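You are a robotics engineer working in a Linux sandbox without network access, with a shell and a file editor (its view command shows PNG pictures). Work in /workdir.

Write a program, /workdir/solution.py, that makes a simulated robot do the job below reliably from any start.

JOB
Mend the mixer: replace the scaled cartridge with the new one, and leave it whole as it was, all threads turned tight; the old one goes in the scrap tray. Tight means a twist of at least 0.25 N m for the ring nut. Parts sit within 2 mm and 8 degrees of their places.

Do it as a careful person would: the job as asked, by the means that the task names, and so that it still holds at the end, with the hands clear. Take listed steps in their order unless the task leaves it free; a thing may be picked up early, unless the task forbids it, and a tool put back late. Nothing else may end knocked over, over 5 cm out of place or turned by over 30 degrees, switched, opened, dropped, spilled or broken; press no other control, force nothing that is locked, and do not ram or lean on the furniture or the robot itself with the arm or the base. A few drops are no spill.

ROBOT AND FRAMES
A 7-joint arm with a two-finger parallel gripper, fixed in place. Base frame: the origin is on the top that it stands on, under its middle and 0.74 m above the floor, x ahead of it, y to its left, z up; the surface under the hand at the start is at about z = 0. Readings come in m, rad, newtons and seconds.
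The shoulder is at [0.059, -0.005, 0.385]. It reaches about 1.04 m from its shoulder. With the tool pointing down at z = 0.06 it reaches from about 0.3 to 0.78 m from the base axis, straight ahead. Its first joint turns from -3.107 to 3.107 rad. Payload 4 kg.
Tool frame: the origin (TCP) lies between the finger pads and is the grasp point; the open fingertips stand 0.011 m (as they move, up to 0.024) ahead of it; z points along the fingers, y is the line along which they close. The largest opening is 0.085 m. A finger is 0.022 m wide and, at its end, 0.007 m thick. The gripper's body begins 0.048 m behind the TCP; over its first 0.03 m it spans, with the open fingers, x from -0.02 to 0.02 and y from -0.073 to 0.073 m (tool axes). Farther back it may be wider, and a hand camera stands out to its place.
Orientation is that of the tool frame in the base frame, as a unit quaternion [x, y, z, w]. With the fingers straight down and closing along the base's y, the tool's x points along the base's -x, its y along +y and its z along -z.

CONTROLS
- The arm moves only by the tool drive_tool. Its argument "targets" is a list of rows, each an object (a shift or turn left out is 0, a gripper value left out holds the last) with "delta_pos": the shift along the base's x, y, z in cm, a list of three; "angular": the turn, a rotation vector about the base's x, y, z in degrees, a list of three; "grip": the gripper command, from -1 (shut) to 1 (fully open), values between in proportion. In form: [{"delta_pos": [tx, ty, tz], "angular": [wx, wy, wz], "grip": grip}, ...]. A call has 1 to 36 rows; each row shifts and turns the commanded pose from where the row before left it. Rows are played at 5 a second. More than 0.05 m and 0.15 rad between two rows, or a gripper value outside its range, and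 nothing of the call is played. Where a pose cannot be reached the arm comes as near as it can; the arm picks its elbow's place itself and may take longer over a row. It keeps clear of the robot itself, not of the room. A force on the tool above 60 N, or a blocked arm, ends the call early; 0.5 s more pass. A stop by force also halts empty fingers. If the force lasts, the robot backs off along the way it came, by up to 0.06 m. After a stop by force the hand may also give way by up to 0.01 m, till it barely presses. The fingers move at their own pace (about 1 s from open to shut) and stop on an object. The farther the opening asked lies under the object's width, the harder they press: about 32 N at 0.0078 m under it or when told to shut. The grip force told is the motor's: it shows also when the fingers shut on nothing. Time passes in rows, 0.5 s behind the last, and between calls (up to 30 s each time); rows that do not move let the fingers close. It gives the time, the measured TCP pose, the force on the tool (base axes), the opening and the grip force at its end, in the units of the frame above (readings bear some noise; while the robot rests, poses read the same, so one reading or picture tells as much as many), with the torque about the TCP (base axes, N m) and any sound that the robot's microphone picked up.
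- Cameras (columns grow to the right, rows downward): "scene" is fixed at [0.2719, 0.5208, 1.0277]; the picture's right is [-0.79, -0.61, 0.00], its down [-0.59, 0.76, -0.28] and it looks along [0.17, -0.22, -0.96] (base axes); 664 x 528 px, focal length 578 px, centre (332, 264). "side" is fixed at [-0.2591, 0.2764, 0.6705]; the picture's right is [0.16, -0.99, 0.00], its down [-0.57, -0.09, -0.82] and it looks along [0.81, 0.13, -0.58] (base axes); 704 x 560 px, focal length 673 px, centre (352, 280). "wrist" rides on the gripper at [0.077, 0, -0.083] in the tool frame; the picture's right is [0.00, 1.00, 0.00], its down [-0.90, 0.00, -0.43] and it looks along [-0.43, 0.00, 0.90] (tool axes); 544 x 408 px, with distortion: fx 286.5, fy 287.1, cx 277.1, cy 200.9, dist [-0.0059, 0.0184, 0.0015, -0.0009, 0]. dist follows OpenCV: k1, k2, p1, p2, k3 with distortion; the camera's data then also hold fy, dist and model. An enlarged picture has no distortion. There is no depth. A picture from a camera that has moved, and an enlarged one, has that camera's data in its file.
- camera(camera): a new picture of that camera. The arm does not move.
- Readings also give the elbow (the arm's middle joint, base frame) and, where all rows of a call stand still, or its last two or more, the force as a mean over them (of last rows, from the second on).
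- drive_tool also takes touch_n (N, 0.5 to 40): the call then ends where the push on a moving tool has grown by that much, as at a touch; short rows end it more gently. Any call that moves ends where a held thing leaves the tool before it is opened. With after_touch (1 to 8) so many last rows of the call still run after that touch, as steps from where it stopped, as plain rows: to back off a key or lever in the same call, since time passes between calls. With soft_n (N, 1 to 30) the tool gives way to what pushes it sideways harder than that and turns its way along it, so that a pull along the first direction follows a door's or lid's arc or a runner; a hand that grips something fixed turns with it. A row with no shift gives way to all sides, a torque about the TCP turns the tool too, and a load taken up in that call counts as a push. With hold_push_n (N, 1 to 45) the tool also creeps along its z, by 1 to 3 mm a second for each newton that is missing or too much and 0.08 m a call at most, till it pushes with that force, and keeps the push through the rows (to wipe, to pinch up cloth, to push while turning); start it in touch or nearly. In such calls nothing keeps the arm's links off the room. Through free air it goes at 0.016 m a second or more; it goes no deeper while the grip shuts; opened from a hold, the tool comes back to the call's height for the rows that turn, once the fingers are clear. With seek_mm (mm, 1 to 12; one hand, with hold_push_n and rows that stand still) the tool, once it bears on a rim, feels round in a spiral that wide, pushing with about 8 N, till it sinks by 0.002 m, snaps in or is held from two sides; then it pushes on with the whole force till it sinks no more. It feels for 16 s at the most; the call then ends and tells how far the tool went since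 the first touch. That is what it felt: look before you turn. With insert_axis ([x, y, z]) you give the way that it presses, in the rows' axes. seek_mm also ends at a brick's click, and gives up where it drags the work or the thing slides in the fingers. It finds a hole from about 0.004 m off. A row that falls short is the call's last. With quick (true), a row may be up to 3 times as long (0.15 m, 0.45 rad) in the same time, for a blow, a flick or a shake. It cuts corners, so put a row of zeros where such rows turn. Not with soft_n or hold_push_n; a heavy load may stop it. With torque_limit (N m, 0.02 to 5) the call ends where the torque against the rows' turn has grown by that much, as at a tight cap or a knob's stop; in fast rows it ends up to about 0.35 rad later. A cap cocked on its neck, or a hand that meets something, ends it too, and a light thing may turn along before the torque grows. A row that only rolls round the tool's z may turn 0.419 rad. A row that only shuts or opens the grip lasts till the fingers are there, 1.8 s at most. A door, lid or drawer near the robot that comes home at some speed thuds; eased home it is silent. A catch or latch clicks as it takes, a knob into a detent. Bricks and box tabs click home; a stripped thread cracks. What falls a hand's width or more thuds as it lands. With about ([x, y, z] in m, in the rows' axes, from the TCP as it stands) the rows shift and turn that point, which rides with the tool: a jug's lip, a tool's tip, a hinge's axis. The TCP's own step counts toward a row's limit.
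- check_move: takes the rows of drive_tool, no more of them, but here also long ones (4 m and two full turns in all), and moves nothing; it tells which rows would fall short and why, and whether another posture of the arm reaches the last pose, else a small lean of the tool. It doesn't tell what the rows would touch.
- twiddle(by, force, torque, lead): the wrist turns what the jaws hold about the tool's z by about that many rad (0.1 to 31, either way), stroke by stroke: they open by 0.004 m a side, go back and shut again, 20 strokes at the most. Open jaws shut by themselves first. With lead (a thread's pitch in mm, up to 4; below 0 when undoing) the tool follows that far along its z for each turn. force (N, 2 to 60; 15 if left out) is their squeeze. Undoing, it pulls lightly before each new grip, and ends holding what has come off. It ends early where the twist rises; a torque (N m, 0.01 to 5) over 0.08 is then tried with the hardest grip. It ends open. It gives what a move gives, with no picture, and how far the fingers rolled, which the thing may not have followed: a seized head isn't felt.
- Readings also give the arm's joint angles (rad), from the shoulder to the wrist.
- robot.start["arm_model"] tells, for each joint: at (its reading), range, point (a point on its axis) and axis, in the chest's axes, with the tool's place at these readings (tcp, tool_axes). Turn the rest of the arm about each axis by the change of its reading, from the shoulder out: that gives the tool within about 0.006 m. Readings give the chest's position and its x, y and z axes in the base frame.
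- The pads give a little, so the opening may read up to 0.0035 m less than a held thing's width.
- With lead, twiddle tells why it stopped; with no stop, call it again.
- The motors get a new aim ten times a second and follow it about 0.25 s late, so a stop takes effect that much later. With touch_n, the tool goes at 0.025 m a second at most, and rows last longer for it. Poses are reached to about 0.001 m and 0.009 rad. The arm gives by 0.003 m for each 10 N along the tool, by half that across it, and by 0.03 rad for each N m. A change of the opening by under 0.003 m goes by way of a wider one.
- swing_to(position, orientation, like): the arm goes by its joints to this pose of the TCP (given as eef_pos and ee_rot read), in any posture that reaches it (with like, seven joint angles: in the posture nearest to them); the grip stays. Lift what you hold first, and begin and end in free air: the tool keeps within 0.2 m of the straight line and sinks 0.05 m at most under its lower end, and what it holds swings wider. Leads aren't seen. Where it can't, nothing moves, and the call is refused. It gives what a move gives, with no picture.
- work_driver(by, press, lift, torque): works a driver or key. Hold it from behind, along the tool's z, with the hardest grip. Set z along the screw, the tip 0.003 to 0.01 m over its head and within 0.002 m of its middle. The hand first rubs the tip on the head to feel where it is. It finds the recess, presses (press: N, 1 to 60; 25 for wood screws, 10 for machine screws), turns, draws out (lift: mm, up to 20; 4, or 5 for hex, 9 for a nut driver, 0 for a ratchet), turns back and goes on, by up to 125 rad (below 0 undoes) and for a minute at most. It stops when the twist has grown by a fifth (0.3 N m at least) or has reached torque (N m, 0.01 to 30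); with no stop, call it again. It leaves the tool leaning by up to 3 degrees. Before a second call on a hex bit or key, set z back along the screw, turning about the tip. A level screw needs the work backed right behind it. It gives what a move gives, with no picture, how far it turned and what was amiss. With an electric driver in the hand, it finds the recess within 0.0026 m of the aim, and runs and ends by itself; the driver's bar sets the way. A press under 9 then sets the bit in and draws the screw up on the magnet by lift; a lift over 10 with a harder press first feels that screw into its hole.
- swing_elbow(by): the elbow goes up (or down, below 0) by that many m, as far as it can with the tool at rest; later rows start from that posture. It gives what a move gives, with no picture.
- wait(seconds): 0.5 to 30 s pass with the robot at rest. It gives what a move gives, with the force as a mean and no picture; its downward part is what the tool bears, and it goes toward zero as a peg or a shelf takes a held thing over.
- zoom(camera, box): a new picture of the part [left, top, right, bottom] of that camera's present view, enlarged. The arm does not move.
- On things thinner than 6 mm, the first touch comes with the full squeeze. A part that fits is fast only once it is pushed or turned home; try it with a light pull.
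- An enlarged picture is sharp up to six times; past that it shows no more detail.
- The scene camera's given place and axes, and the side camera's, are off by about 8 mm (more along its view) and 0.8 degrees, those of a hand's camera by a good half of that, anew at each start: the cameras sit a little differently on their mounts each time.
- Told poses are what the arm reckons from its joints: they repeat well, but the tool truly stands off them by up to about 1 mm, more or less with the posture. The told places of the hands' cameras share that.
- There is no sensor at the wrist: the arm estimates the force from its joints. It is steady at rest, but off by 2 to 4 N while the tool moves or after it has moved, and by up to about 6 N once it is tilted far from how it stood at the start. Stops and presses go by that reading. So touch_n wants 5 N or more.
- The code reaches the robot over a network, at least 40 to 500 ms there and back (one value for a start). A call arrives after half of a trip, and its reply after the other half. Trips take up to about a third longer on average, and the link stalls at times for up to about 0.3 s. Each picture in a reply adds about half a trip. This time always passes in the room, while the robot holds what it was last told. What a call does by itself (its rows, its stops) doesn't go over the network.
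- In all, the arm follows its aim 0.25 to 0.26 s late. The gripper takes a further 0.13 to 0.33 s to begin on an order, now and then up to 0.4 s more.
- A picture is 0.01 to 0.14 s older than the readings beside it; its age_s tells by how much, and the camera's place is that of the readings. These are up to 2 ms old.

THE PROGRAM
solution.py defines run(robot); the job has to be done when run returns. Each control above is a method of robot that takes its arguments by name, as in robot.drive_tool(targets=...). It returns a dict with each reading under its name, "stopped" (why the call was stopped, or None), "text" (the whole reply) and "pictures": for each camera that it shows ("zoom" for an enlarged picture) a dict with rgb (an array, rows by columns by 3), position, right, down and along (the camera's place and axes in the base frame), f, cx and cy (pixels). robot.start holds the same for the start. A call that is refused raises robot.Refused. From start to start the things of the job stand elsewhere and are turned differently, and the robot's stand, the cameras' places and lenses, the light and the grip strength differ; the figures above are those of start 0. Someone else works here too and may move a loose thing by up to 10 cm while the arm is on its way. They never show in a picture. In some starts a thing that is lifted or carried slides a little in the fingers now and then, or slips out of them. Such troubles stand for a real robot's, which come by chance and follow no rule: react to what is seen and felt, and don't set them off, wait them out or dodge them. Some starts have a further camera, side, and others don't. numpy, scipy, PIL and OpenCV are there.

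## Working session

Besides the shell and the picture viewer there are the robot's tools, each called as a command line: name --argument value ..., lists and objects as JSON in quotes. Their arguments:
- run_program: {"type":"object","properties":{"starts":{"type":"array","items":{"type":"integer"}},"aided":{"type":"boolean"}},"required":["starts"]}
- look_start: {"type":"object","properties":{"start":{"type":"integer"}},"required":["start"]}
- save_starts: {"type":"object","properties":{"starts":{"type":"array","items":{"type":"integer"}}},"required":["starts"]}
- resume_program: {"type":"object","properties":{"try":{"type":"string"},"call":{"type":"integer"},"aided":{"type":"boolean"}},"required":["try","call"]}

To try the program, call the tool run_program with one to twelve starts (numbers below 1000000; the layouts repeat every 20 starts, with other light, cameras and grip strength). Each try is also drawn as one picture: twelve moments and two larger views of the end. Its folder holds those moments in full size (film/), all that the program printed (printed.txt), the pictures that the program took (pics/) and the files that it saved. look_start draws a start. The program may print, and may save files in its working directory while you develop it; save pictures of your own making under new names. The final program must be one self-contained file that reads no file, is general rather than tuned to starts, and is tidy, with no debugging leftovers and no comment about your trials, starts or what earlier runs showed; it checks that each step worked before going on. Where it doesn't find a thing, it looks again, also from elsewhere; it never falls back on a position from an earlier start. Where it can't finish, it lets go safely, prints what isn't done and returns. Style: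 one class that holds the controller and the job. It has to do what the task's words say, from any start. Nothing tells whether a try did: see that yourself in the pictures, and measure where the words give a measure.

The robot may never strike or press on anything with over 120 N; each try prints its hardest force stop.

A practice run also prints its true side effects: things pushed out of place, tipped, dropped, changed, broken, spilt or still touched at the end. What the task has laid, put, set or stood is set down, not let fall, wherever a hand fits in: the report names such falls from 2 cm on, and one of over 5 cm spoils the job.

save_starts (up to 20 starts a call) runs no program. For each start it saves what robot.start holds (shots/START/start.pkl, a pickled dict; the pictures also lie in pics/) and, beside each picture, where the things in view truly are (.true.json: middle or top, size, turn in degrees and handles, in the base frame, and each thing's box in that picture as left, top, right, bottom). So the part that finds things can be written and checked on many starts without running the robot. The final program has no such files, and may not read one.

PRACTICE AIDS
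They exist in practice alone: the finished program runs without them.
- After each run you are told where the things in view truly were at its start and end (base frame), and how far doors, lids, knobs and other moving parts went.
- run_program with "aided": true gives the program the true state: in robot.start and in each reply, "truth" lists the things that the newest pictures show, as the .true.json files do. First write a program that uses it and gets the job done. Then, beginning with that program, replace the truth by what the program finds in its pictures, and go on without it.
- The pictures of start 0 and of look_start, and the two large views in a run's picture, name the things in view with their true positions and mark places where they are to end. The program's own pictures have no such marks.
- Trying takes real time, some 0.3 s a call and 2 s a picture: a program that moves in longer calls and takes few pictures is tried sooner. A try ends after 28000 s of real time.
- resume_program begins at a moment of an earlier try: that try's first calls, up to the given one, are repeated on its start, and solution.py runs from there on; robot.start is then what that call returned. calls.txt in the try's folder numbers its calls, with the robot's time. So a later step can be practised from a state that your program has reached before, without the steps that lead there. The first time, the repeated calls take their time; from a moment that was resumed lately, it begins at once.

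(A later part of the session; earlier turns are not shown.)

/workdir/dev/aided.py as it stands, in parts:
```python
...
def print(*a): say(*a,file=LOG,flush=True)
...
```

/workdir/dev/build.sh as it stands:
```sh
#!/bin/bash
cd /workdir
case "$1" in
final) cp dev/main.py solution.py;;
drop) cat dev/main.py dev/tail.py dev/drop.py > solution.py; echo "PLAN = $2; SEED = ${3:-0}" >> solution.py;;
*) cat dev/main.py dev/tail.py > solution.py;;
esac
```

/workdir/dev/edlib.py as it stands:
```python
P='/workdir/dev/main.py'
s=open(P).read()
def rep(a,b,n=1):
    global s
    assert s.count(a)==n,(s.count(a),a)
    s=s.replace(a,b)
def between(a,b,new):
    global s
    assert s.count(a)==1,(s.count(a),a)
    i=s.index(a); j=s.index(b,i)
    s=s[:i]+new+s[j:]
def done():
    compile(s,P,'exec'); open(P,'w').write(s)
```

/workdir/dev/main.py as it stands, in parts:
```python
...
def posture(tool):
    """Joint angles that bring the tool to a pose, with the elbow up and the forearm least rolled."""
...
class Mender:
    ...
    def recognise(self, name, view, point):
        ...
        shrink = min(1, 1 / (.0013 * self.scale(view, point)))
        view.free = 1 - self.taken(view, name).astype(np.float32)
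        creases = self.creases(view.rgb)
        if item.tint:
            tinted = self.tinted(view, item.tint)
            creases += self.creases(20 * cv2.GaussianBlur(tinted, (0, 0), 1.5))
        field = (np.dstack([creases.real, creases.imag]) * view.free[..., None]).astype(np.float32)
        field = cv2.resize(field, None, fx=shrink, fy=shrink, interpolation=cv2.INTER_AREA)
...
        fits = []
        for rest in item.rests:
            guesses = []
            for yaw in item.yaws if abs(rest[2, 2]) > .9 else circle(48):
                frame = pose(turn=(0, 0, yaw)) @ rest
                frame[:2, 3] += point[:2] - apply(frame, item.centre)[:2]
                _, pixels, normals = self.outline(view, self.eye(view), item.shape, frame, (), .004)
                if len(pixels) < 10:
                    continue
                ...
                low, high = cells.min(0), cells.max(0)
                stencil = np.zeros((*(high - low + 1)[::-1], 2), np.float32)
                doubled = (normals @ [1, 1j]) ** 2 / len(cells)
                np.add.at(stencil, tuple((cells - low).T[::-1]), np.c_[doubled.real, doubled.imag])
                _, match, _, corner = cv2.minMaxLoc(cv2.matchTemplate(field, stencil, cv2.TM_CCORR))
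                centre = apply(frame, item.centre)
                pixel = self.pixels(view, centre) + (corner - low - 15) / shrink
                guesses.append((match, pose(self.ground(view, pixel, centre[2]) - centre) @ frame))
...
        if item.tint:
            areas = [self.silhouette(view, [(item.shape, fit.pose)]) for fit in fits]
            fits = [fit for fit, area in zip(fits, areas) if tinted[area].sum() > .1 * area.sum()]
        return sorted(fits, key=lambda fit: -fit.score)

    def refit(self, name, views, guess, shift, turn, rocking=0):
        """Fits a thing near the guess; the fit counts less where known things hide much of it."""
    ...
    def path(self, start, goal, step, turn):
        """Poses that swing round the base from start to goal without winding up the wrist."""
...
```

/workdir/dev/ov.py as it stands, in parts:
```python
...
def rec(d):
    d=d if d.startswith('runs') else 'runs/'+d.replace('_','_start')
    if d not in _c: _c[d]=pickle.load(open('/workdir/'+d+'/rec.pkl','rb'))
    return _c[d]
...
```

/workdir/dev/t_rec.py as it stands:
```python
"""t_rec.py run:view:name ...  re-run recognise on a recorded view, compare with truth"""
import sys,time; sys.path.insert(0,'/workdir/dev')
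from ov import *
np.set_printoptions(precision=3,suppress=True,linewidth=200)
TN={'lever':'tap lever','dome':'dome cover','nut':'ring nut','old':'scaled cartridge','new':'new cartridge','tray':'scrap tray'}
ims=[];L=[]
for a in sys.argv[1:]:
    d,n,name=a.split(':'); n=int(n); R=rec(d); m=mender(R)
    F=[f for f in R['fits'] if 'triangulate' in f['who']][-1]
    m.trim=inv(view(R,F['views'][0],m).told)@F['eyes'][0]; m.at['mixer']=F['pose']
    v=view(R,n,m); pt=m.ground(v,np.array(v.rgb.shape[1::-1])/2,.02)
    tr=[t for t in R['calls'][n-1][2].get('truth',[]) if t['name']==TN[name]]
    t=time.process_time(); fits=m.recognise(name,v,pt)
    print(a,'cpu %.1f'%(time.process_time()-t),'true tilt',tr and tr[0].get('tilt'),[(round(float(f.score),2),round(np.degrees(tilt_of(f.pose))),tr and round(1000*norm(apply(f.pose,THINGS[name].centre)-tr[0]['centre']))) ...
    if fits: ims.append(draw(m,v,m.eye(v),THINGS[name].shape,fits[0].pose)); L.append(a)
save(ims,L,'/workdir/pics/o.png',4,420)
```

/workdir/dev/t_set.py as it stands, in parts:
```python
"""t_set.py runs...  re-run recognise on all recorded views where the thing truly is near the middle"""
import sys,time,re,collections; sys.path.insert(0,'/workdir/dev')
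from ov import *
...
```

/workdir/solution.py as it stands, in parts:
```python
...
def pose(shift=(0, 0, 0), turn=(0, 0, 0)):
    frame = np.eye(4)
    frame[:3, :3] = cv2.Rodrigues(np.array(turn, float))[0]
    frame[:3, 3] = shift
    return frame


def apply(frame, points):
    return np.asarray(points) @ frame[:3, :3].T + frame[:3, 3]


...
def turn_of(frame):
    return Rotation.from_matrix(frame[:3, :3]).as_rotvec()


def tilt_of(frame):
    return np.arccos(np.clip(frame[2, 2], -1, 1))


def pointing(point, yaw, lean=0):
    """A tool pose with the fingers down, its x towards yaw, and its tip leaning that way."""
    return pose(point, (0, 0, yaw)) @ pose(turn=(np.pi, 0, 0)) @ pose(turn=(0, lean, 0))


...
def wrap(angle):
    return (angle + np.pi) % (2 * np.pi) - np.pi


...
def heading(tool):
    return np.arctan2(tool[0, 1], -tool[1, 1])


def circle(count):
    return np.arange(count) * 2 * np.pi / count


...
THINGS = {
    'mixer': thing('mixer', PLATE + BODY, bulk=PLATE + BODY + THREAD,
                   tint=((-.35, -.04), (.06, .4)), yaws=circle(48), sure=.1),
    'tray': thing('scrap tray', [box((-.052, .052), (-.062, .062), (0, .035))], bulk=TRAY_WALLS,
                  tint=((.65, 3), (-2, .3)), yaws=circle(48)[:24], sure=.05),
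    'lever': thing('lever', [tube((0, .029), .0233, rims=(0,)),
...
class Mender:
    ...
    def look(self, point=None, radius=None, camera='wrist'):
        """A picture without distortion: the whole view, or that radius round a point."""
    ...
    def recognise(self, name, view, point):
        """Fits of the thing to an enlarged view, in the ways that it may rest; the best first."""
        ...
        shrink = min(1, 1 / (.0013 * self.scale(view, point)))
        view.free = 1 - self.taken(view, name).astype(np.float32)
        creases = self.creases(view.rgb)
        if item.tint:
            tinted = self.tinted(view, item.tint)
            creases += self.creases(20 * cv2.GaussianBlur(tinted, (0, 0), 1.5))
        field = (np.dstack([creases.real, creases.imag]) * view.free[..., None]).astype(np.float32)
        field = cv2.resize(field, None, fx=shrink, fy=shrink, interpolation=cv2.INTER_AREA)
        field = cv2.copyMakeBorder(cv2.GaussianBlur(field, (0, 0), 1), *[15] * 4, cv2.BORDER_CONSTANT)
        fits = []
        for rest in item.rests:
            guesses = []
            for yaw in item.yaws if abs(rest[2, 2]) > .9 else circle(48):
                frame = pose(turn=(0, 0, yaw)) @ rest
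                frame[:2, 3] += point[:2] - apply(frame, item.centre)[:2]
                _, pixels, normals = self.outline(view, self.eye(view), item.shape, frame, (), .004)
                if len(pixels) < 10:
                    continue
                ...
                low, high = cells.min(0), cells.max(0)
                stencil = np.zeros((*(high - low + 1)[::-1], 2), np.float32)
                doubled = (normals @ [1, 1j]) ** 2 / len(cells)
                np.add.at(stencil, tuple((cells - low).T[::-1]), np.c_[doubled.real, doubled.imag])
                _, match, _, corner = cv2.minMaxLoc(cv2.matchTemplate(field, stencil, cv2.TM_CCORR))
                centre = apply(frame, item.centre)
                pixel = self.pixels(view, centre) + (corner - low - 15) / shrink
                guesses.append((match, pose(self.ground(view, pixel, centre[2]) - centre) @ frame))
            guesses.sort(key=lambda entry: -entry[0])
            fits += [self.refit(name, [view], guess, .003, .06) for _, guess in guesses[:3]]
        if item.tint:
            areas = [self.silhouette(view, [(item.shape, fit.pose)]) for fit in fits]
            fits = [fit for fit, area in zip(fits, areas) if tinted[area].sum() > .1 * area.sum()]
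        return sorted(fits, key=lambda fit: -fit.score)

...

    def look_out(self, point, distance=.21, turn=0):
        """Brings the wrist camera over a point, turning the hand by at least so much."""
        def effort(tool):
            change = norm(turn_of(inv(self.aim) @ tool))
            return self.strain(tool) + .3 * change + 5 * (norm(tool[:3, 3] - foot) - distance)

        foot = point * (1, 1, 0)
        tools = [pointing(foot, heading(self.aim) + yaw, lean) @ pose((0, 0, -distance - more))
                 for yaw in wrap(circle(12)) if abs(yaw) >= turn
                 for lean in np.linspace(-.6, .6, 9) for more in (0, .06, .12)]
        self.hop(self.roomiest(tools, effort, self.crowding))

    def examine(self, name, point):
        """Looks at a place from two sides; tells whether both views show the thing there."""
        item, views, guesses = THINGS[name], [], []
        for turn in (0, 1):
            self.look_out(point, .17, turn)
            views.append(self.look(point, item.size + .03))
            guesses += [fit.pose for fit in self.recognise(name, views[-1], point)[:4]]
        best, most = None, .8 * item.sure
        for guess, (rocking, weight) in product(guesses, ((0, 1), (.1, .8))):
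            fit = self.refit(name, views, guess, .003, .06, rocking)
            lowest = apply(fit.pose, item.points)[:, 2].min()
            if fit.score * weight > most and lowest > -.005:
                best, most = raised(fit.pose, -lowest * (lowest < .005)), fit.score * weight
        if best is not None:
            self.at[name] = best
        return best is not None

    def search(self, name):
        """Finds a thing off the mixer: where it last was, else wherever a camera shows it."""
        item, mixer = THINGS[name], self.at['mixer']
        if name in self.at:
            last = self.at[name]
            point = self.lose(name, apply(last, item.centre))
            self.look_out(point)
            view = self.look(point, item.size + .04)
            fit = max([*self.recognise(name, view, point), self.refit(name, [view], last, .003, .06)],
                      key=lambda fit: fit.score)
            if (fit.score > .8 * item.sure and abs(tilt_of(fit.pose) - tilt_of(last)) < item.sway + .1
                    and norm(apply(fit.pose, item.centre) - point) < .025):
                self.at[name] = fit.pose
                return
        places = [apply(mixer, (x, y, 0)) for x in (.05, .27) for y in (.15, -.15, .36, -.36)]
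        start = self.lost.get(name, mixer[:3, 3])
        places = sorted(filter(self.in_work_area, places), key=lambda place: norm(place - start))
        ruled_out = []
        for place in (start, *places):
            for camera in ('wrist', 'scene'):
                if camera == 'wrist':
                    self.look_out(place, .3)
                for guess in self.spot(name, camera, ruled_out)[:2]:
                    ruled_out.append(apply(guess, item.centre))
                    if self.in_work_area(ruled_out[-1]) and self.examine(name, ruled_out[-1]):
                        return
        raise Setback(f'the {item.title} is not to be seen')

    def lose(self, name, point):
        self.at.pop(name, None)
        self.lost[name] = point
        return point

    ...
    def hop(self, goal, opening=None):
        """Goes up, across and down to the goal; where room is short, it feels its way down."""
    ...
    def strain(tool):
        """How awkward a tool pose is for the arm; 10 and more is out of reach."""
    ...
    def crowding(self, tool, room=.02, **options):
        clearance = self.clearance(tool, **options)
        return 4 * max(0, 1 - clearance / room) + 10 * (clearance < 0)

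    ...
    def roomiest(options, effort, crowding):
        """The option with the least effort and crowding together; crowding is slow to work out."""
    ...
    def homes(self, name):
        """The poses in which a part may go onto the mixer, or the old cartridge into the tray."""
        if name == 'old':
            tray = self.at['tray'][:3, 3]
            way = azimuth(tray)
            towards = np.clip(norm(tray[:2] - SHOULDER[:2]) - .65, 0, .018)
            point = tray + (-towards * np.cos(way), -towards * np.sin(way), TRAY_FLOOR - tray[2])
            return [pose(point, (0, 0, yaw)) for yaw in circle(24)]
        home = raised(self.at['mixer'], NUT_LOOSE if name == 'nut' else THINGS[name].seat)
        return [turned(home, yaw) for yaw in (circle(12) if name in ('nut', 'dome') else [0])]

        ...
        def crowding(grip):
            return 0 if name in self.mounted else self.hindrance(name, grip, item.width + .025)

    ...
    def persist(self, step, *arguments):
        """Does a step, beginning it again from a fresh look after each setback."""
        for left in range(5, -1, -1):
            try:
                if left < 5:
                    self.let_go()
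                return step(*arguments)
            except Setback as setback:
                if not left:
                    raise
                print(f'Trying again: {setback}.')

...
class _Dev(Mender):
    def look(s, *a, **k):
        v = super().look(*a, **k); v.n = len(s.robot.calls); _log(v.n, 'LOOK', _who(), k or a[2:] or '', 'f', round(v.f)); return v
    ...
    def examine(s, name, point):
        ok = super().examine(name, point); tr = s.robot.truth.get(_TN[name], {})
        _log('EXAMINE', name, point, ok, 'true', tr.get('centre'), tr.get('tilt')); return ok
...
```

View /workdir/pics/o.png

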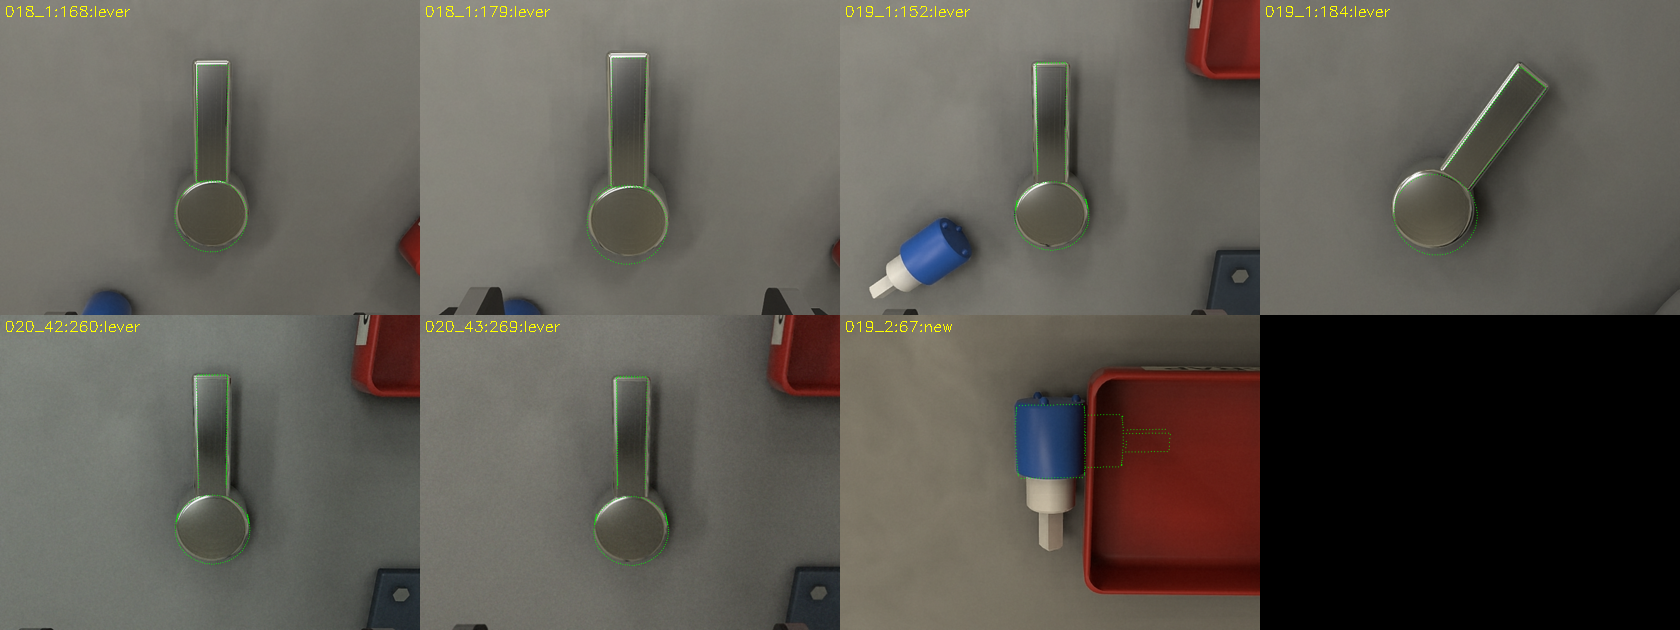

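```bash
cd /workdir; export OMP_NUM_THREADS=1; cat > /tmp/e.py <<'E'
import sys; sys.path.insert(0,'/workdir/dev')
from edlib import *
import edlib
rep("""        field = cv2.copyMakeBorder(cv2.GaussianBlur(field, (0, 0), 1), *[15] * 4, cv2.BORDER_CONSTANT)
""","""        field = cv2.GaussianBlur(field, (0, 0), 1) - cv2.GaussianBlur(field, (0, 0), 4)
        field = cv2.copyMakeBorder(field, *[15] * 4, cv2.BORDER_CONSTANT)
""")
rep("""            guesses.sort(key=lambda entry: -entry[0])
            fits += [self.refit(name, [view], guess, .003, .06) for _, guess in guesses[:3]]
""","""            matches = np.array([match for match, _ in guesses])
            peaks = np.flatnonzero(matches >= np.maximum(np.roll(matches, 1), np.roll(matches, -1)))
            fits += [self.refit(name, [view], guesses[i][1], .003, .06)
                     for i in sorted(peaks, key=lambda i: -matches[i])[:3]]
""")
done()
E
python /tmp/e.py; time python dev/t_set.py 018_1 018_2 019_1 019_2 020_40 020_42; python dev/t_rec.py 019_1:469:nut 019_1:471:nut 019_1:464:nut 019_2:67:new
```

```text
('dome', 'wrist', 0) 4 right 4 good min/med 0.31 0.32 bad med/max 0.12 0.12
('dome', 'wrist', 180) 8 right 8 good min/med 0.19 0.21 bad med/max 0.12 0.17
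('lever', 'wrist', 0) 30 right 20 good min/med 0.17 0.21 bad med/max 0.20 0.25
('lever', 'wrist', 90) 4 right 3 good min/med 0.15 0.15 bad med/max 0.14 0.16
('lever', 'wrist', 180) 7 right 7 good min/med 0.20 0.24 bad med/max 0.16 0.21
('new', 'scene', 0) 4 right 4 good min/med 0.07 0.29 bad med/max 0.07 0.11
('new', 'wrist', 0) 22 right 22 good min/med 0.25 0.30 bad med/max 0.09 0.13
('new', 'wrist', 90) 20 right 20 good min/med 0.15 0.20 bad med/max 0.13 0.16
('nut', 'scene', 90) 2 right 2 good min/med 0.10 0.17 bad med/max 0.04 0.09
('nut', 'wrist', 0) 3 right 3 good min/med 0.28 0.29 bad med/max 0.14 0.15
('nut', 'wrist', 90) 4 right 4 good min/med 0.20 0.22 bad med/max 0.10 0.11
('nut', 'wrist', 180) 3 right 3 good min/med 0.22 0.22 bad med/max 0.16 0.16
018_1:168:lever 018_1:179:lever 018_1:285:lever 019_1:152:lever 019_1:157:lever 019_1:161:lever 019_1:184:lever 019_1:211:lever 019_1:220:lever 020_42:260:lever 020_42:269:lever
019_1:469:nut cpu 0.6 true tilt 90 [(0.2, 90, 2), (0.19, 90, 2), (0.09, 90, 14), (0.08, 180, 15), (0.07, 0, 17)]
019_1:471:nut cpu 0.5 true tilt 90 [(0.25, 90, 2), (0.17, 90, 2), (0.1, 90, 15), (0.08, 0, 24), (0.08, 180, 17)]
019_1:464:nut cpu 0.6 true tilt 90 [(0.1, 90, 5)]
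019_2:67:new cpu 0.6 true tilt 89 [(0.19, 90, 1), (0.13, 90, 26), (0.13, 90, 25), (0.09, 0, 30), (0.09, 0, 31)]
real	2m13.089s
user	2m2.252s
sys	0m0.654s
```

```bash
cd /workdir; export OMP_NUM_THREADS=1; cat > /tmp/e.py <<'E'
import sys; sys.path.insert(0,'/workdir/dev')
from edlib import *
between("    def look_out(self, point","    def examine(",'''    def look_out(self, point, distance=.21, slant=0, turn=0):
        """Brings the wrist camera near a point, turning the hand by at least so much."""
        def effort(option):
            tool = view_point(*option)
            return (self.strain(tool) + .3 * norm(turn_of(inv(self.aim) @ tool))
                    + 5 * abs(option[1] + slant) + 5 * option[2])

        def view_point(yaw, lean, more):
            tool = pointing(point * (1, 1, 0), heading(self.aim) + yaw, lean)
            return tool @ pose((0, 0, -distance - more))

        yaws = [yaw for yaw in wrap(circle(12)) if abs(yaw) >= turn]
        options = list(product(yaws, np.linspace(-.6, .6, 9), (0, .06, .12)))
        self.hop(view_point(*self.roomiest(options, effort, lambda o: self.crowding(view_point(*o)))))

''')
rep("self.look_out(point, .17, turn)","self.look_out(point, .17, .3, turn)")
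between("        if name in self.at:\n            last = self.at[name]","        places = [apply(mixer, (x, y, 0)) for x in (.05",'''        if name in self.at:
            last = self.at[name]
            point = self.lose(name, apply(last, item.centre))
            if tilt_of(last) < .01 and self.still_there(name, last):
                return
''')
rep("    def search(self, name):",'''    def still_there(self, name, last):
        """Looks for a thing standing upright at or close to its last pose."""
        item, point = THINGS[name], apply(last, THINGS[name].centre)
        self.look_out(point)
        view = self.look(point, item.size + .04)
        fits = [self.refit(name, [view], last, .003, .06), *self.recognise(name, view, point)]
        enough = .8 * max(item.sure, *(fit.score for fit in fits))
        fits[0].score *= 1.1
        fit = max((fit for fit in fits if tilt_of(fit.pose) < .01), key=lambda fit: fit.score)
        if fit.score > enough and norm(apply(fit.pose, item.centre) - point) < .025:
            self.at[name] = fit.pose
        return name in self.at

    def search(self, name):''')
rep("""for yaw in (circle(12) if name in ('nut', 'dome') else [0])]""","""for yaw in (circle(12) if name == 'nut' else [0])]""")
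done()
E
python /tmp/e.py; dev/build.sh drop "dict(new=1,lever=2,dome=2,nut=2)" 5; sed -i 's/for left in range(5, -1, -1)/for left in range(2, -1, -1)/; s/if left < 5:/if left < 2:/' solution.py; grep -n "left" solution.py | head
```

```text
752:        if self.held and ('left the tool' in stop or self.width < self.grip.width - .004):
946:            """The hand's pose there and, for a part left on its side, that of the next grip."""
1307:        for left in range(2, -1, -1):
1309:                if left < 2:
1313:                if not left:
```

run_program --starts '[1,2,3,4]' --aided true

```text
start 1: the program ran to its end; ended at 1214 s after 527 calls; force stops 0; side effects: mixer lever was dropped, not set down; mixer nut was dropped, not set down; picture: runs/021_start1/film.png
truly, at the start (base frame, m): new cartridge middle [0.3, 0.04, 0.04], turned -171.0 degrees; tap lever middle [0.45, -0.007, 0.146], turned 180.0 degrees; dome cover middle [0.45, -0.04, 0.114], turned 180.0 degrees; mixer scrap top [0.72, 0.0, 0.004], turned 180.0 degrees
truly, at the end (base frame, m): new cartridge middle [0.611, 0.186, 0.04], turned -65.0 degrees; tap lever middle [0.55, 0.151, 0.016], turned 161.0 degrees; ring nut middle [0.503, 0.253, 0.009], turned 16.0 degrees; dome cover middle [0.375, 0.184, 0.016], turned 76.0 degrees; scaled cartridge middle [0.449, -0.04, 0.115], turned -180.0 degrees; mixer scrap top [0.72, 0.0, 0.004], turned 180.0 degrees; scrap tray middle [0.72, 0.0, 0.018], turned 180.0 degrees
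RECOVERED new True calls 37-66 tilt now 0
RECOVERED lever True calls 102-113 tilt now 0
RECOVERED lever True calls 128-139 tilt now 0
Trying again: the arm did not get there (out of reach).
RECOVERED dome True calls 171-235 tilt now 0
RECOVERED dome True calls 249-312 tilt now 0
RECOVERED nut True calls 382-437 tilt now 0
Trying again: the ring nut is no longer where it was.
RECOVERED nut True calls 464-520 tilt now 0

start 2: the program ran to its end; ended at 1030 s after 555 calls; force stops 0; side effects: mixer lever was dropped, not set down; mixer nut was dropped, not set down; picture: runs/021_start2/film.png
truly, at the start (base frame, m): new cartridge middle [0.003, -0.229, 0.04], turned 134.0 degrees; tap lever middle [0.043, -0.4, 0.146], turned 90.0 degrees; dome cover middle [0.01, -0.4, 0.114], turned 90.0 degrees; mixer scrap top [0.05, -0.67, 0.004], turned 90.0 degrees; scrap tray middle [0.05, -0.67, 0.018], turned 90.0 degrees
truly, at the end (base frame, m): new cartridge middle [0.257, -0.536, 0.04], turned 171.0 degrees; tap lever middle [0.216, -0.347, 0.016], turned 55.0 degrees; ring nut middle [0.104, -0.388, 0.009], turned -67.0 degrees; dome cover middle [0.309, -0.302, 0.016], turned -30.0 degrees; scaled cartridge middle [0.01, -0.4, 0.115], turned 91.0 degrees; mixer scrap top [0.05, -0.67, 0.004], turned 90.0 degrees; scrap tray middle [0.05, -0.67, 0.018], turned 90.0 degrees; leaflet middle [-0.213, -0.296, 0.133], turned 91.0 degrees
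RECOVERED new True calls 36-65 tilt now 0
Trying again: the arm did not get there (out of reach).
RECOVERED lever True calls 100-152 tilt now 0
RECOVERED lever True calls 167-178 tilt now 0
Trying again: the arm did not get there (out of reach).
RECOVERED dome True calls 210-278 tilt now 0
RECOVERED dome True calls 292-354 tilt now 0
Trying again: the ring nut found no footing.
RECOVERED nut True calls 420-485 tilt now 0
Trying again: the hand met something on its way down.
Trying again: the hand met something on its way down.
RECOVERED nut False calls 499-546 tilt now 0

start 3: the program ran to its end; ended at 77 s after 60 calls; force stops 0; side effects: none; picture: runs/021_start3/film.png
truly, at the start (base frame, m): new cartridge middle [0.289, -0.067, 0.04], turned 90.0 degrees; tap lever middle [0.5, -0.007, 0.146], turned 180.0 degrees; dome cover middle [0.5, -0.04, 0.114], turned 180.0 degrees; mixer scrap top [0.77, 0.0, 0.004], turned 180.0 degrees; leaflet middle [0.563, -0.287, 0.133], turned 162.0 degrees
truly, at the end (base frame, m): new cartridge middle [0.289, -0.067, 0.04], turned 90.0 degrees; tap lever middle [0.5, -0.007, 0.146], turned 180.0 degrees; dome cover middle [0.5, -0.04, 0.114], turned 180.0 degrees; mixer scrap top [0.77, 0.0, 0.004], turned 180.0 degrees; scrap tray middle [0.77, 0.0, 0.018], turned 180.0 degrees; leaflet middle [0.563, -0.287, 0.133], turned 162.0 degrees
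Trying again: the arm did not get there (out of reach).
Trying again: the arm did not get there (out of reach).
CRASH ^^^^^^^^^^^^^^^^^^^^^^^^^^^^^^^^^^^^^^^^^^^^^^^^^^^^^^^^^^^^^^^^^^^^^^^^
  File "solution.py", line 842, in hop
    self.move(over, .025 if self.held else .04, opening=opening)
    ~~~~~~~~~^^^^^^^^^^^^^^^^^^^^^^^^^^^^^^^^^^^^^^^^^^^^^^^^^^^
  File "solution.py", line 799, in move
    raise Setback(f'the arm did not get there ({stop})')
<run_path>.Setback: the arm did not get there (out of reach)

start 4: the program ran to its end; ended at 1020 s after 560 calls; force stops 0; side effects: mixer nut was dropped, not set down; mixer lever was dropped, not set down; picture: runs/021_start4/film.png
truly, at the start (base frame, m): new cartridge middle [0.36, 0.09, 0.04], turned -50.0 degrees; tap lever middle [0.5, 0.043, 0.146], turned 180.0 degrees; dome cover middle [0.5, 0.01, 0.114], turned 180.0 degrees; mixer scrap top [0.77, 0.05, 0.004], turned 180.0 degrees
truly, at the end (base frame, m): new cartridge middle [0.625, 0.319, 0.018], turned -17.0 degrees; tap lever middle [0.339, 0.241, 0.016], turned -62.0 degrees; ring nut middle [0.362, 0.105, 0.009], turned -172.0 degrees; dome cover middle [0.315, -0.163, 0.016], turned -117.0 degrees; scaled cartridge middle [0.5, 0.01, 0.115], turned 180.0 degrees; mixer scrap top [0.77, 0.05, 0.004], turned 180.0 degrees; scrap tray middle [0.77, 0.05, 0.018], turned 180.0 degrees; leaflet middle [0.407, -0.282, 0.133], turned -170.0 degrees
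RECOVERED new True calls 39-97 tilt now 0
RECOVERED lever True calls 132-143 tilt now 0
RECOVERED lever True calls 157-188 tilt now 0
RECOVERED dome True calls 220-282 tilt now 0
Trying again: the dome cover is no longer where it was.
Trying again: the arm did not get there (out of reach).
RECOVERED dome False calls 296-404 tilt now 0
Trying again: the arm did not get there (stopped in row 22: the arm was blocked (forearm on something outside); the commanded pose is now the measured one).
Trying again: the arm did not get there (stopped in row 2: the arm was blocked (forearm on something outside); the commanded pose is now the measured one).
RECOVERED nut True calls 475-532 tilt now 0
RECOVERED nut True calls 546-553 tilt now 0
```

```bash
cd /workdir; for s in 1 2 3 4; do echo == $s; grep -v "FIT\|LOOK" runs/021_start$s/log.txt | grep -B2 "SETBACK the arm" | cut -c1-420 | sed -E 's/ F=\[[^]]*\]//; s/ Tz=\S+//' | head -12; done
```

```text
== 1
222 hop<lower<set_up t=497.9 p=[0.2833 0.2582 0.2204] psi=150.3 lean=-29.8 w=0.0513 q=[ 1.2   0.47 -0.14  2.14  0.78  0.86  0.68]  
223 swing<hop<lower t=503.0 p=[0.3438 0.2155 0.2203] psi=35.4 lean=27.4 w=0.0513 q=[ 0.37  0.29 -0.36  2.53 -0.81 -0.2   0.76]  ['out of reach, approached as far as the arm can: row 17 (row 17: joint 4 at its end (1 is at the shoulder); short by 0.002 m and 0.052 rad)']
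SETBACK the arm did not get there (out of reach)
== 2
108 hop<look_out<examine t=188.8 p=[ 0.1527 -0.6642  0.1617] psi=31.4 lean=-17.2 w=0.08 q=[-1.33  1.03 -0.07  1.01  0.4   1.05  1.66]  
110 hop<look_out<examine t=194.1 p=[ 0.1279 -0.6642  0.1621] psi=-37.1 lean=-17.0 w=0.08 q=[-1.38  1.46  0.13  0.03  0.09  1.87  0.78]  ['out of reach, approached as far as the arm can: row 9 (row 9: joint 4 at its end (1 is at the shoulder); short by 0.002 m and 0.07 rad)']
SETBACK the arm did not get there (out of reach)
--
235 swing<hop<lower t=445.3 p=[ 0.3097 -0.3019  0.2654] psi=-150.7 lean=-30.3 w=0.052 q=[-1.97  0.72 -1.06  1.92 -3.03 -0.81  1.48]  
236 hop<lower<set_up t=453.0 p=[ 0.3094 -0.3022  0.1744] psi=-40.4 lean=-30.3 w=0.052 q=[-0.84  0.86 -0.02  1.47 -3.06 -1.33 -3.06]  ['out of reach, approached as far as the arm can: row 32 (row 32: joint 5, 7 at its end (1 is at the shoulder); short by 0.002 m and 0.105 rad)']
SETBACK the arm did not get there (out of reach)
== 3
30 hop<look_out<examine t=35.3 p=[0.7426 0.0372 0.1902] psi=123.0 lean=-17.0 w=0.0853 q=[ 0.06  1.02 -0.28  0.98  0.58  1.11  1.7 ]  
31 hop<look_out<examine t=37.7 p=[0.7409 0.0079 0.2111] psi=64.3 lean=-17.2 w=0.0853 q=[ 0.12  1.39 -0.1   0.04  0.36  1.87  1.05]  ['out of reach, approached as far as the arm can: row 8 (row 8: joint 4 at its end (1 is at the shoulder); short by 0.003 m and 0.087 rad)']
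SETBACK the arm did not get there (out of reach)
--
44 hop<look_out<examine t=51.6 p=[0.7403 0.0368 0.1892] psi=124.1 lean=-17.1 w=0.0853 q=[ 0.45  1.06  0.69  1.02 -0.38  1.05  2.22]  
45 hop<look_out<examine t=54.0 p=[0.7396 0.0058 0.2109] psi=63.2 lean=-17.1 w=0.0853 q=[ 0.14  1.38  0.82  0.04 -0.55  1.89  1.06]  ['out of reach, approached as far as the arm can: row 8 (row 8: joint 4 at its end (1 is at the shoulder); short by 0.002 m and 0.052 rad)']
SETBACK the arm did not get there (out of reach)
--
59 hop<look_out<examine t=74.5 p=[0.7417 0.0431 0.1904] psi=123.2 lean=-17.2 w=0.0853 q=[ 0.12  1.01 -0.16  0.97  0.47  1.09  1.75]  
60 hop<look_out<examine t=77.0 p=[0.7392 0.0123 0.2112] psi=63.2 lean=-17.0 w=0.0853 q=[0.13 1.38 0.04 0.04 0.22 1.87 1.03]  ['out of reach, approached as far as the arm can: row 8 (row 8: joint 4 at its end (1 is at the shoulder); short by 0.003 m and 0.07 rad)']
SETBACK the arm did not get there (out of reach)
== 4
383 hop<look_out<examine t=682.4 p=[0.7476 0.0308 0.2953] psi=102.2 lean=-16.9 w=0.0705 q=[ 0.1   1.08 -0.36  0.52  0.61  1.6   1.52]  
384 hop<look_out<examine t=683.9 p=[0.7444 0.0229 0.2948] psi=81.0 lean=-16.2 w=0.0705 q=[ 0.14  1.26 -0.3   0.06  0.57  1.89  1.33]  ['out of reach, approached as far as the arm can: row 3 (row 3: joint 4 at its end (1 is at the shoulder); short by 0.001 m and 0.052 rad)']
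SETBACK the arm did not get there (out of reach)
--
518 hop<lower<set_up t=945.7 p=[0.141  0.3445 0.2052] psi=151.0 lean=-40.3 w=0.046 q=[ 1.74  0.72 -0.04  1.83  0.58  1.18  0.46]  
519 swing<hop<lower t=953.7 p=[0.2058 0.3187 0.2052] psi=11.0 lean=29.2 w=0.046 q=[ 2.51  1.09  1.63  2.38 -1.22  0.76  0.04] stopped in row 22: the arm was blocked (forearm on something outside); the commanded pose is now the measured  ['the forearm leant on something, up to 56 N', 'hardest press of base, trunk or arm so far: 56 N', 'stops so far: 1']
SETBACK the arm did not get there (stopped in row 22: the arm was blocked (forearm on something outside); the commanded pose is now the measured one)
```

```bash
cd /workdir; cat > /tmp/a.py <<'E'
import sys; sys.path.insert(0,'/workdir/dev')
from ov import *
np.set_printoptions(precision=2,suppress=True,linewidth=200)
import glob
for d in ['021_1','021_2','021_4']:
    R=rec(d); q=None; t=0
    for i,(k,a,r) in enumerate(R['calls']):
        if k=='swing_to':
            e=np.array(r['joint angles'])-a['like']
            bad=np.abs(e).max()>.4 or r['stopped'] or 'out of reach' in r['text']
            print(d,i+1,'from',q,'like',np.array(a['like']),'dt %.1f'%(r['t']-t),'err %.2f'%np.abs(e).max(), np.array(r['joint angles']) if bad else '') if bad or i%4==0 else 0
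            if d=='021_1' and i+1==223: print(a, r['text'])
        if 'joint angles' in r: q=np.array(r['joint angles']); t=r['t']
E
python /tmp/a.py | cut -c1-260
```

```text
021_1 125 from [ 0.52  0.58  0.08  1.93 -0.08  0.64 -0.65] like [-0.11  1.09  0.    1.03 -0.28  1.65 -0.38] dt 4.1 err 0.01 
021_1 129 from [-0.11  1.12  0.01  1.03 -0.29  1.61 -0.36] like [ 0.07  0.49  0.    1.57  0.    1.08 -0.63] dt 2.9 err 0.03 
021_1 169 from [ 0.4   0.58 -0.17  2.12  0.2   0.46 -0.2 ] like [0.08 1.06 0.   0.9  0.06 1.66 0.12] dt 4.7 err 0.02 
021_1 193 from [ 0.07  1.11  0.02  0.98 -0.05  1.74 -0.05] like [ 0.24  0.9   0.    1.73 -0.59  1.28  2.78] dt 10.4 err 0.07 
021_1 213 from [ 0.85  0.74  0.22  1.71 -0.22  1.02  0.  ] like [1.31 0.71 0.   2.19 0.97 0.62 0.39] dt 10.2 err 0.01 
021_1 281 from [ 0.56  1.17 -0.95  1.51 -2.24 -1.71  2.94] like [0.7  0.22 0.   1.99 0.   0.94 0.34] dt 9.4 err 0.01 
021_1 417 from [ 0.5   1.03  0.14  1.   -0.24  1.39 -0.34] like [0.88 1.28 0.   0.75 0.43 1.67 0.62] dt 8.0 err 0.03 
021_1 465 from [ 1.4   1.02  1.07  2.15 -0.13  0.38 -1.49] like [ 0.12  0.34  0.    1.81  0.    0.99 -0.61] dt 4.5 err 0.01 
021_1 493 from [-0.57  1.15 -1.04  1.96 -2.51 -0.37  0.95] like [ 0.59  0.54  0.    1.48  0.    1.12 -1.12] dt 9.3 err 0.00 
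021_2 33 from [-1.27  0.33  0.28  2.21  0.18  0.88  0.61] like [-1.82  0.72  0.    1.89 -1.27  0.93  2.46] dt 7.0 err 0.01 
021_2 37 from [-1.84  0.85 -0.02  1.9  -1.35  0.89  2.62] like [-1.35  0.59  0.    1.39  0.    1.16  0.45] dt 7.1 err 0.04 
021_2 101 from [-2.23  0.81 -0.8   2.3   0.35 -0.04  0.84] like [-1.25  0.35  0.    1.79  0.    1.    0.75] dt 4.0 err 0.00 
021_2 225 from [-1.59  0.17  0.46  2.29 -0.11  0.71 -0.99] like [-0.83  0.69  0.    2.23 -2.39 -1.21  0.18] dt 8.3 err 0.01 
021_2 277 from [ 0.36  1.53  1.38  1.53 -0.45  1.37 -1.69] like [-0.88  0.47  0.    1.98  0.    0.7  -0.69] dt 4.2 err 0.02 
021_2 353 from [ 0.37  1.6   1.53  1.54 -0.55  1.45 -1.55] like [-0.88  0.47  0.    1.98  0.    0.7  -0.69] dt 5.1 err 0.04 
021_2 465 from [-1.36  1.03 -0.17  1.04  0.21  1.38  0.12] like [-1.67  1.    0.    1.33 -0.46  1.17 -0.7 ] dt 6.3 err 0.01 
021_4 133 from [ 1.36  1.02  0.91  2.01 -0.05  0.05 -1.2 ] like [ 0.39  0.63  0.    1.31  0.    1.2  -0.24] dt 4.3 err 0.00 
021_4 281 from [ 2.02  1.1   0.34  1.74  0.49  1.13 -2.66] like [ 1.08  0.4   0.    2.11  0.    0.63 -1.08] dt 5.4 err 0.01 
021_4 509 from [ 1.3   0.74  0.22  1.71 -0.19  1.02  0.06] like [1.77 0.88 0.   1.84 0.6  1.01 0.37] dt 6.7 err 0.02 
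021_4 521 from [ 2.5   1.04  1.58  2.38 -1.2   0.69 -0.04] like [ 1.67  0.91  0.    1.92 -2.35 -1.07  0.28] dt 7.0 err 0.00 
```

```bash
cd /workdir; cat > /tmp/a.py <<'E'
import sys; sys.path.insert(0,'/workdir/dev')
from ov import *
np.set_printoptions(precision=2,suppress=True,linewidth=200)
import glob
for d in ['021_1','021_2','021_4','020_40','020_41','020_42','020_43']:
    R=rec(d); q=None; t=0
    who={int(l.split()[0]):l.split()[1] for l in open('runs/'+d.replace('_','_start')+'/log.txt') if l[0].isdigit()}
    for i,(k,a,r) in enumerate(R['calls']):
        if 'joint angles' not in r: continue
        n=np.array(r['joint angles']); T=pose(r['eef_pos'],Rotation.from_quat(r['ee_rot']).as_rotvec())
        if q is not None and abs(n[2])>.8 and abs(n[2])-abs(q[2])>.25:
            print(d,i+1,who[i+1][:24],q,'->',n,'want',posture(T),'elbow z %.2f'%r['elbow'][2])
        q=n
E
python /tmp/a.py | cut -c1-260
```

```text
021_1 14 calibrate<survey<logged [ 0.32  0.5   0.58  1.97 -0.38  0.78 -0.27] -> [ 0.55  0.6   0.94  1.97 -0.61  0.89 -1.29] want [-0.09  0.46  0.    1.94  0.    0.74 -1.91] elbow z 0.73
021_1 22 hop<look_out<still_there [ 0.23  1.07  0.71  0.86 -0.62  1.38 -1.19] -> [ 1.08  0.06  0.99  2.33 -0.07  0.77 -1.52] want [ 0.17  0.06  0.    2.31  0.    0.76 -1.64] elbow z 0.80
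021_1 272 swing<hop<lower [ 0.66  0.52  0.1   2.21 -1.3  -0.66  0.49] -> [ 0.47  0.97 -1.04  1.56 -2.34 -1.84  3.  ] want [1.02 0.7  0.   1.58 0.34 1.49 0.4 ] elbow z 0.63
021_1 302 swing<hop<lower [ 0.36  0.31  0.26  2.38 -1.06  0.7  -0.78] -> [ 1.98  0.96  0.98  2.27  0.64  0.49 -2.33] want [ 1.32  0.73  0.    2.25 -1.93 -1.1   0.18] elbow z 0.62
021_1 401 swing<hop<lower [ 0.41  0.7  -0.09  1.71  0.79  0.88  1.05] -> [-0.62  1.21 -1.01  1.86 -0.28  0.43  1.89] want [-0.01  0.88  0.    1.89  1.79 -1.08 -0.43] elbow z 0.54
021_1 462 swing<hop<drop [ 0.47  0.86 -0.19  1.44  0.18  0.85 -0.18] -> [ 1.4   1.02  1.08  2.15 -0.13  0.38 -1.5 ] want [ 0.7   0.73  0.    2.13 -1.96 -0.88  0.37] elbow z 0.60
021_1 484 swing<hop<lower [ 0.58  0.61  0.03  2.19 -1.4  -0.74  0.45] -> [-0.54  0.97 -1.15  1.91 -2.75 -0.49  0.99] want [ 0.14  0.61  0.    1.93 -1.06  0.82 -0.87] elbow z 0.63
021_2 53 swing<hop<lower [-1.43  1.13  0.12  0.51 -0.28  1.82 -0.51] -> [-0.19  1.1   1.01  2.34 -0.22 -0.79 -0.91] want [-0.88  0.82  0.    2.32 -0.69 -1.21  0.  ] elbow z 0.57
021_2 61 hop<look_out<still_there [-0.13  1.66  0.68  2.19 -0.69 -0.92 -1.05] -> [ 0.07  0.75  1.25  2.43 -0.19 -0.56 -0.66] want [-0.77  0.44  0.    2.4  -0.9  -1.01  0.25] elbow z 0.69
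021_2 133 swing<hop<lower [-0.97  0.7   0.28  1.63 -0.16  0.98 -1.03] -> [ 0.21  1.18  1.05  2.12  0.35  0.29 -2.  ] want [-0.48  0.87  0.    2.1  -1.73 -1.05  0.21] elbow z 0.54
021_2 235 swing<hop<lower [-0.8   0.64  0.04  2.22 -2.41 -1.23  0.23] -> [-1.97  0.72 -1.06  1.92 -3.03 -0.81  1.48] want [-1.28  0.45  0.    1.95 -0.63  0.98 -0.93] elbow z 0.71
021_2 237 swing<hop<lower [-0.84  0.86 -0.02  1.47 -3.06 -1.33 -3.06] -> [-1.9   0.96 -0.96  2.    0.38  0.57 -1.77] want [-1.29  0.68  0.    2.03 -0.82  0.75 -0.64] elbow z 0.63
021_2 268 swing<hop<lower [-0.49  0.71 -0.02  1.76  0.52  1.04  0.65] -> [ 0.34  1.52  1.41  1.65 -0.46  1.27 -1.6 ] want [-0.33  0.99  0.    1.62  0.73  1.42 -2.76] elbow z 0.40
021_2 344 swing<hop<lower [-0.28  0.6  -0.04  2.13  0.82  0.75  0.58] -> [ 0.36  1.64  1.52  1.65 -0.6   1.33 -1.49] want [-0.33  1.02  0.    1.62 -2.41 -1.4   0.37] elbow z 0.35
021_2 438 swing<hop<lower [-1.33  1.23  0.04  0.5   0.13  1.92  0.32] -> [-2.28  1.3  -1.15  1.91  0.14  0.4   1.52] want [-1.61  0.86  0.    1.94  1.8  -1.07 -0.39] elbow z 0.50
021_2 447 hop<lower<let_go [-2.24  1.69 -0.99  1.74  0.32  0.33  1.72] -> [-2.34  1.08 -1.32  1.87  0.03  0.57  1.39] want [-1.61  0.59  0.    1.9  -1.2   1.17  2.42] elbow z 0.59
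021_4 18 calibrate<survey<logged [ 0.49  0.61  0.71  1.81 -0.5   0.9  -0.15] -> [ 0.67  0.73  1.03  1.81 -0.73  1.03 -1.2 ] want [ 0.02  0.54  0.    1.79  0.    0.81 -1.87] elbow z 0.69
021_4 85 swing<hop<lower [ 0.12  1.04 -0.    1.04 -0.62  1.41 -0.95] -> [ 1.31  0.93  0.93  2.04  0.27 -0.24 -1.15] want [ 0.71  0.74  0.    2.02 -1.06 -0.61  0.47] elbow z 0.63
021_4 130 swing<hop<drop [ 0.61  0.63  0.01  1.97 -0.02  0.54 -0.58] -> [ 1.36  1.02  0.91  2.01 -0.05  0.05 -1.2 ] want [ 0.77  0.81  0.    1.99 -1.51 -0.7   0.5 ] elbow z 0.60
021_4 242 swing<hop<lower [ 0.69  0.72 -0.05  1.66  0.33  1.22  0.41] -> [-0.2   1.22 -1.04  1.97  0.04  0.84  1.94] want [ 0.45  0.86  0.    1.99  2.29 -1.23 -0.26] elbow z 0.53
021_4 493 swing<hop<lower [ 0.55  0.76 -0.03  1.57  0.16  1.33  0.19] -> [-0.23  1.26 -1.11  1.98  0.15  0.83  1.82] want [ 0.45  0.84  0.    2.    2.28 -1.21 -0.26] elbow z 0.52
021_4 519 swing<hop<lower [ 1.75  0.72 -0.04  1.83  0.58  1.18  0.46] -> [ 2.51  1.09  1.63  2.38 -1.22  0.76  0.04] want [ 1.58  0.42  0.    2.35  1.16  0.55 -2.45] elbow z 0.57
020_40 14 calibrate<survey<logged [ 1.12  0.74  0.73  1.58 -0.55  1.03 -0.18] -> [ 1.27  0.85  1.04  1.59 -0.79  1.16 -1.25] want [ 0.69  0.65  0.    1.57  0.    0.92 -1.89] elbow z 0.66
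020_40 65 hop<reach_for_nut<unscre [ 1.01  0.7   0.54  1.57 -0.41  0.99  0.43] -> [ 1.22  0.82  0.95  1.57 -0.72  1.13 -0.99] want [ 0.69  0.66  0.    1.55  0.    0.93 -1.57] elbow z 0.67
020_40 72 reach_for_nut<unscrew<pi [ 0.72  0.81  0.05  1.63 -0.06  0.7   1.62] -> [ 1.27  1.07  1.06  1.64 -1.04  1.09 -0.78] want [ 0.69  0.82  0.    1.62  0.    0.7  -1.58] elbow z 0.58
020_40 76 reach_for_nut<unscrew<pi [ 0.92  0.83  0.37  1.63 -0.41  0.75  1.9 ] -> [ 1.33  1.18  1.25  1.65 -1.18  1.24 -0.7 ] want [ 0.69  0.82  0.    1.62  0.    0.7  -1.58] elbow z 0.54
020_40 80 reach_for_nut<unscrew<pi [ 1.1   0.9   0.69  1.64 -0.71  0.86  2.14] -> [ 1.34  1.19  1.27  1.65 -1.2   1.26 -0.69] want [ 0.69  0.81  0.    1.62  0.    0.71 -1.58] elbow z 0.54
020_40 85 reach_for_nut<unscrew<pi [ 1.11  0.91  0.72  1.64 -0.74  0.88  2.18] -> [ 1.33  1.19  1.28  1.64 -1.2   1.27 -0.69] want [ 0.69  0.82  0.    1.61 -0.    0.71 -1.57] elbow z 0.53
020_40 92 reach_for_nut<unscrew<pi [ 1.13  0.92  0.76  1.64 -0.77  0.9   2.2 ] -> [ 1.34  1.21  1.31  1.64 -1.22  1.3  -0.68] want [ 0.69  0.82  0.    1.61 -0.    0.72 -1.57] elbow z 0.53
020_40 98 reach_for_nut<unscrew<pi [ 1.15  0.94  0.79  1.64 -0.8   0.92  2.22] -> [ 1.35  1.22  1.32  1.64 -1.23  1.32 -0.67] want [ 0.69  0.81  0.    1.61 -0.    0.72 -1.57] elbow z 0.52
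020_40 109 hop<reach_for_nut<unscre [ 1.21  0.81  0.92  1.58 -0.7   1.1   2.15] -> [ 1.38  1.13  1.49  1.59 -1.13  1.48 -0.71] want [ 0.69  0.67  0.    1.56  0.    0.92 -1.57] elbow z 0.56
020_40 120 hop<lower<take_off [ 1.27  0.89  1.05  1.6  -0.83  1.15  2.24] -> [ 1.82  1.14  1.34  1.35 -1.09  1.46  0.14] want [ 1.25  0.8   0.    1.32  0.01  1.02 -0.57] elbow z 0.55
020_40 198 reach_for_nut<tighten<pu [ 0.68  0.81 -0.01  1.62  0.01  0.71 -0.18] -> [ 0.23  0.99 -0.82  1.59  0.86  0.94  0.91] want [0.69 0.81 0.   1.62 0.   0.71 1.58] elbow z 0.62
020_40 202 reach_for_nut<tighten<pu [ 0.67  0.81 -0.04  1.62  0.05  0.71 -1.62] -> [ 0.12  1.16 -1.12  1.59  1.12  1.15  0.75] want [ 0.69  0.81  0.    1.62 -0.01  0.71  1.58] elbow z 0.56
020_40 206 reach_for_nut<tighten<pu [ 0.42  0.87 -0.46  1.61  0.52  0.78 -1.98] -> [ 0.09  1.22 -1.22  1.59  1.2   1.23  0.72] want [ 0.69  0.82  0.    1.61 -0.01  0.71  1.59] elbow z 0.53
020_40 212 reach_for_nut<tighten<pu [ 0.31  0.93 -0.65  1.61  0.71  0.85 -2.14] -> [ 0.09  1.24 -1.24  1.59  1.22  1.25  0.7 ] want [ 0.69  0.81  0.    1.62 -0.01  0.71  1.58] elbow z 0.53
020_40 216 reach_for_nut<tighten<pu [ 0.3   0.94 -0.68  1.6   0.74  0.87 -2.16] -> [ 0.08  1.25 -1.25  1.59  1.24  1.26  0.69] want [ 0.69  0.82  0.    1.62 -0.    0.7   1.57] elbow z 0.52
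020_40 220 reach_for_nut<tighten<pu [ 0.28  0.96 -0.72  1.6   0.78  0.88 -2.19] -> [ 0.08  1.26 -1.26  1.59  1.25  1.27  0.68] want [ 0.69  0.82  0.    1.62 -0.01  0.7   1.58] elbow z 0.52
020_40 226 reach_for_nut<tighten<pu [ 0.25  0.98 -0.77  1.6   0.82  0.91 -2.21] -> [ 0.08  1.28 -1.29  1.59  1.27  1.29  0.68] want [0.69 0.82 0.   1.62 0.   0.71 1.57] elbow z 0.51
020_42 73 hop<reach_for_nut<unscre [-1.41  0.48  0.4   1.95 -0.26  0.76  0.39] -> [-1.1   0.58  0.87  1.95 -0.58  0.87 -0.99] want [-1.69  0.47  0.    1.93  0.    0.74 -1.57] elbow z 0.73
020_42 81 reach_for_nut<unscrew<pi [-1.79  0.68 -0.13  2.01  0.19  0.46  1.4 ] -> [-1.09  0.86  0.93  2.03 -1.    0.8  -0.65] want [-1.69  0.67  0.    2.    0.    0.47 -1.59] elbow z 0.66
020_42 86 reach_for_nut<unscrew<pi [-1.61  0.67  0.12  2.01 -0.17  0.47  1.74] -> [-1.    0.96  1.11  2.03 -1.12  0.95 -0.53] want [-1.69  0.67  0.    2.   -0.    0.47 -1.56] elbow z 0.62
020_42 90 reach_for_nut<unscrew<pi [-1.42  0.69  0.39  2.02 -0.5   0.52  2.05] -> [-0.92  1.11  1.32  2.04 -1.24  1.17 -0.43] want [-1.7   0.67  0.    2.01 -0.01  0.47 -1.56] elbow z 0.57
020_42 96 reach_for_nut<unscrew<pi [-1.16  0.79  0.79  2.02 -0.88  0.7   2.4 ] -> [-0.91  1.13  1.34  2.03 -1.25  1.19 -0.43] want [-1.69  0.67  0.    2.    0.    0.47 -1.57] elbow z 0.56
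020_42 102 reach_for_nut<unscrew<pi [-1.15  0.8   0.81  2.03 -0.9   0.72  2.42] -> [-0.91  1.14  1.36  2.04 -1.26  1.21 -0.43] want [-1.69  0.66  0.    2.01 -0.    0.47 -1.57] elbow z 0.56
020_42 109 reach_for_nut<unscrew<pi [-1.12  0.81  0.86  2.03 -0.94  0.75  2.46] -> [-0.91  1.16  1.38  2.03 -1.26  1.23 -0.41] want [-1.7   0.66  0.    2.   -0.    0.47 -1.56] elbow z 0.55
020_42 124 hop<inspect<locate [-0.75  1.2   1.02  1.12 -0.98  1.29  1.04] -> [-0.9   0.88  1.32  1.98 -0.98  1.13  1.09] want [-1.7   0.5   0.    1.96 -0.01  0.67  0.14] elbow z 0.65
```

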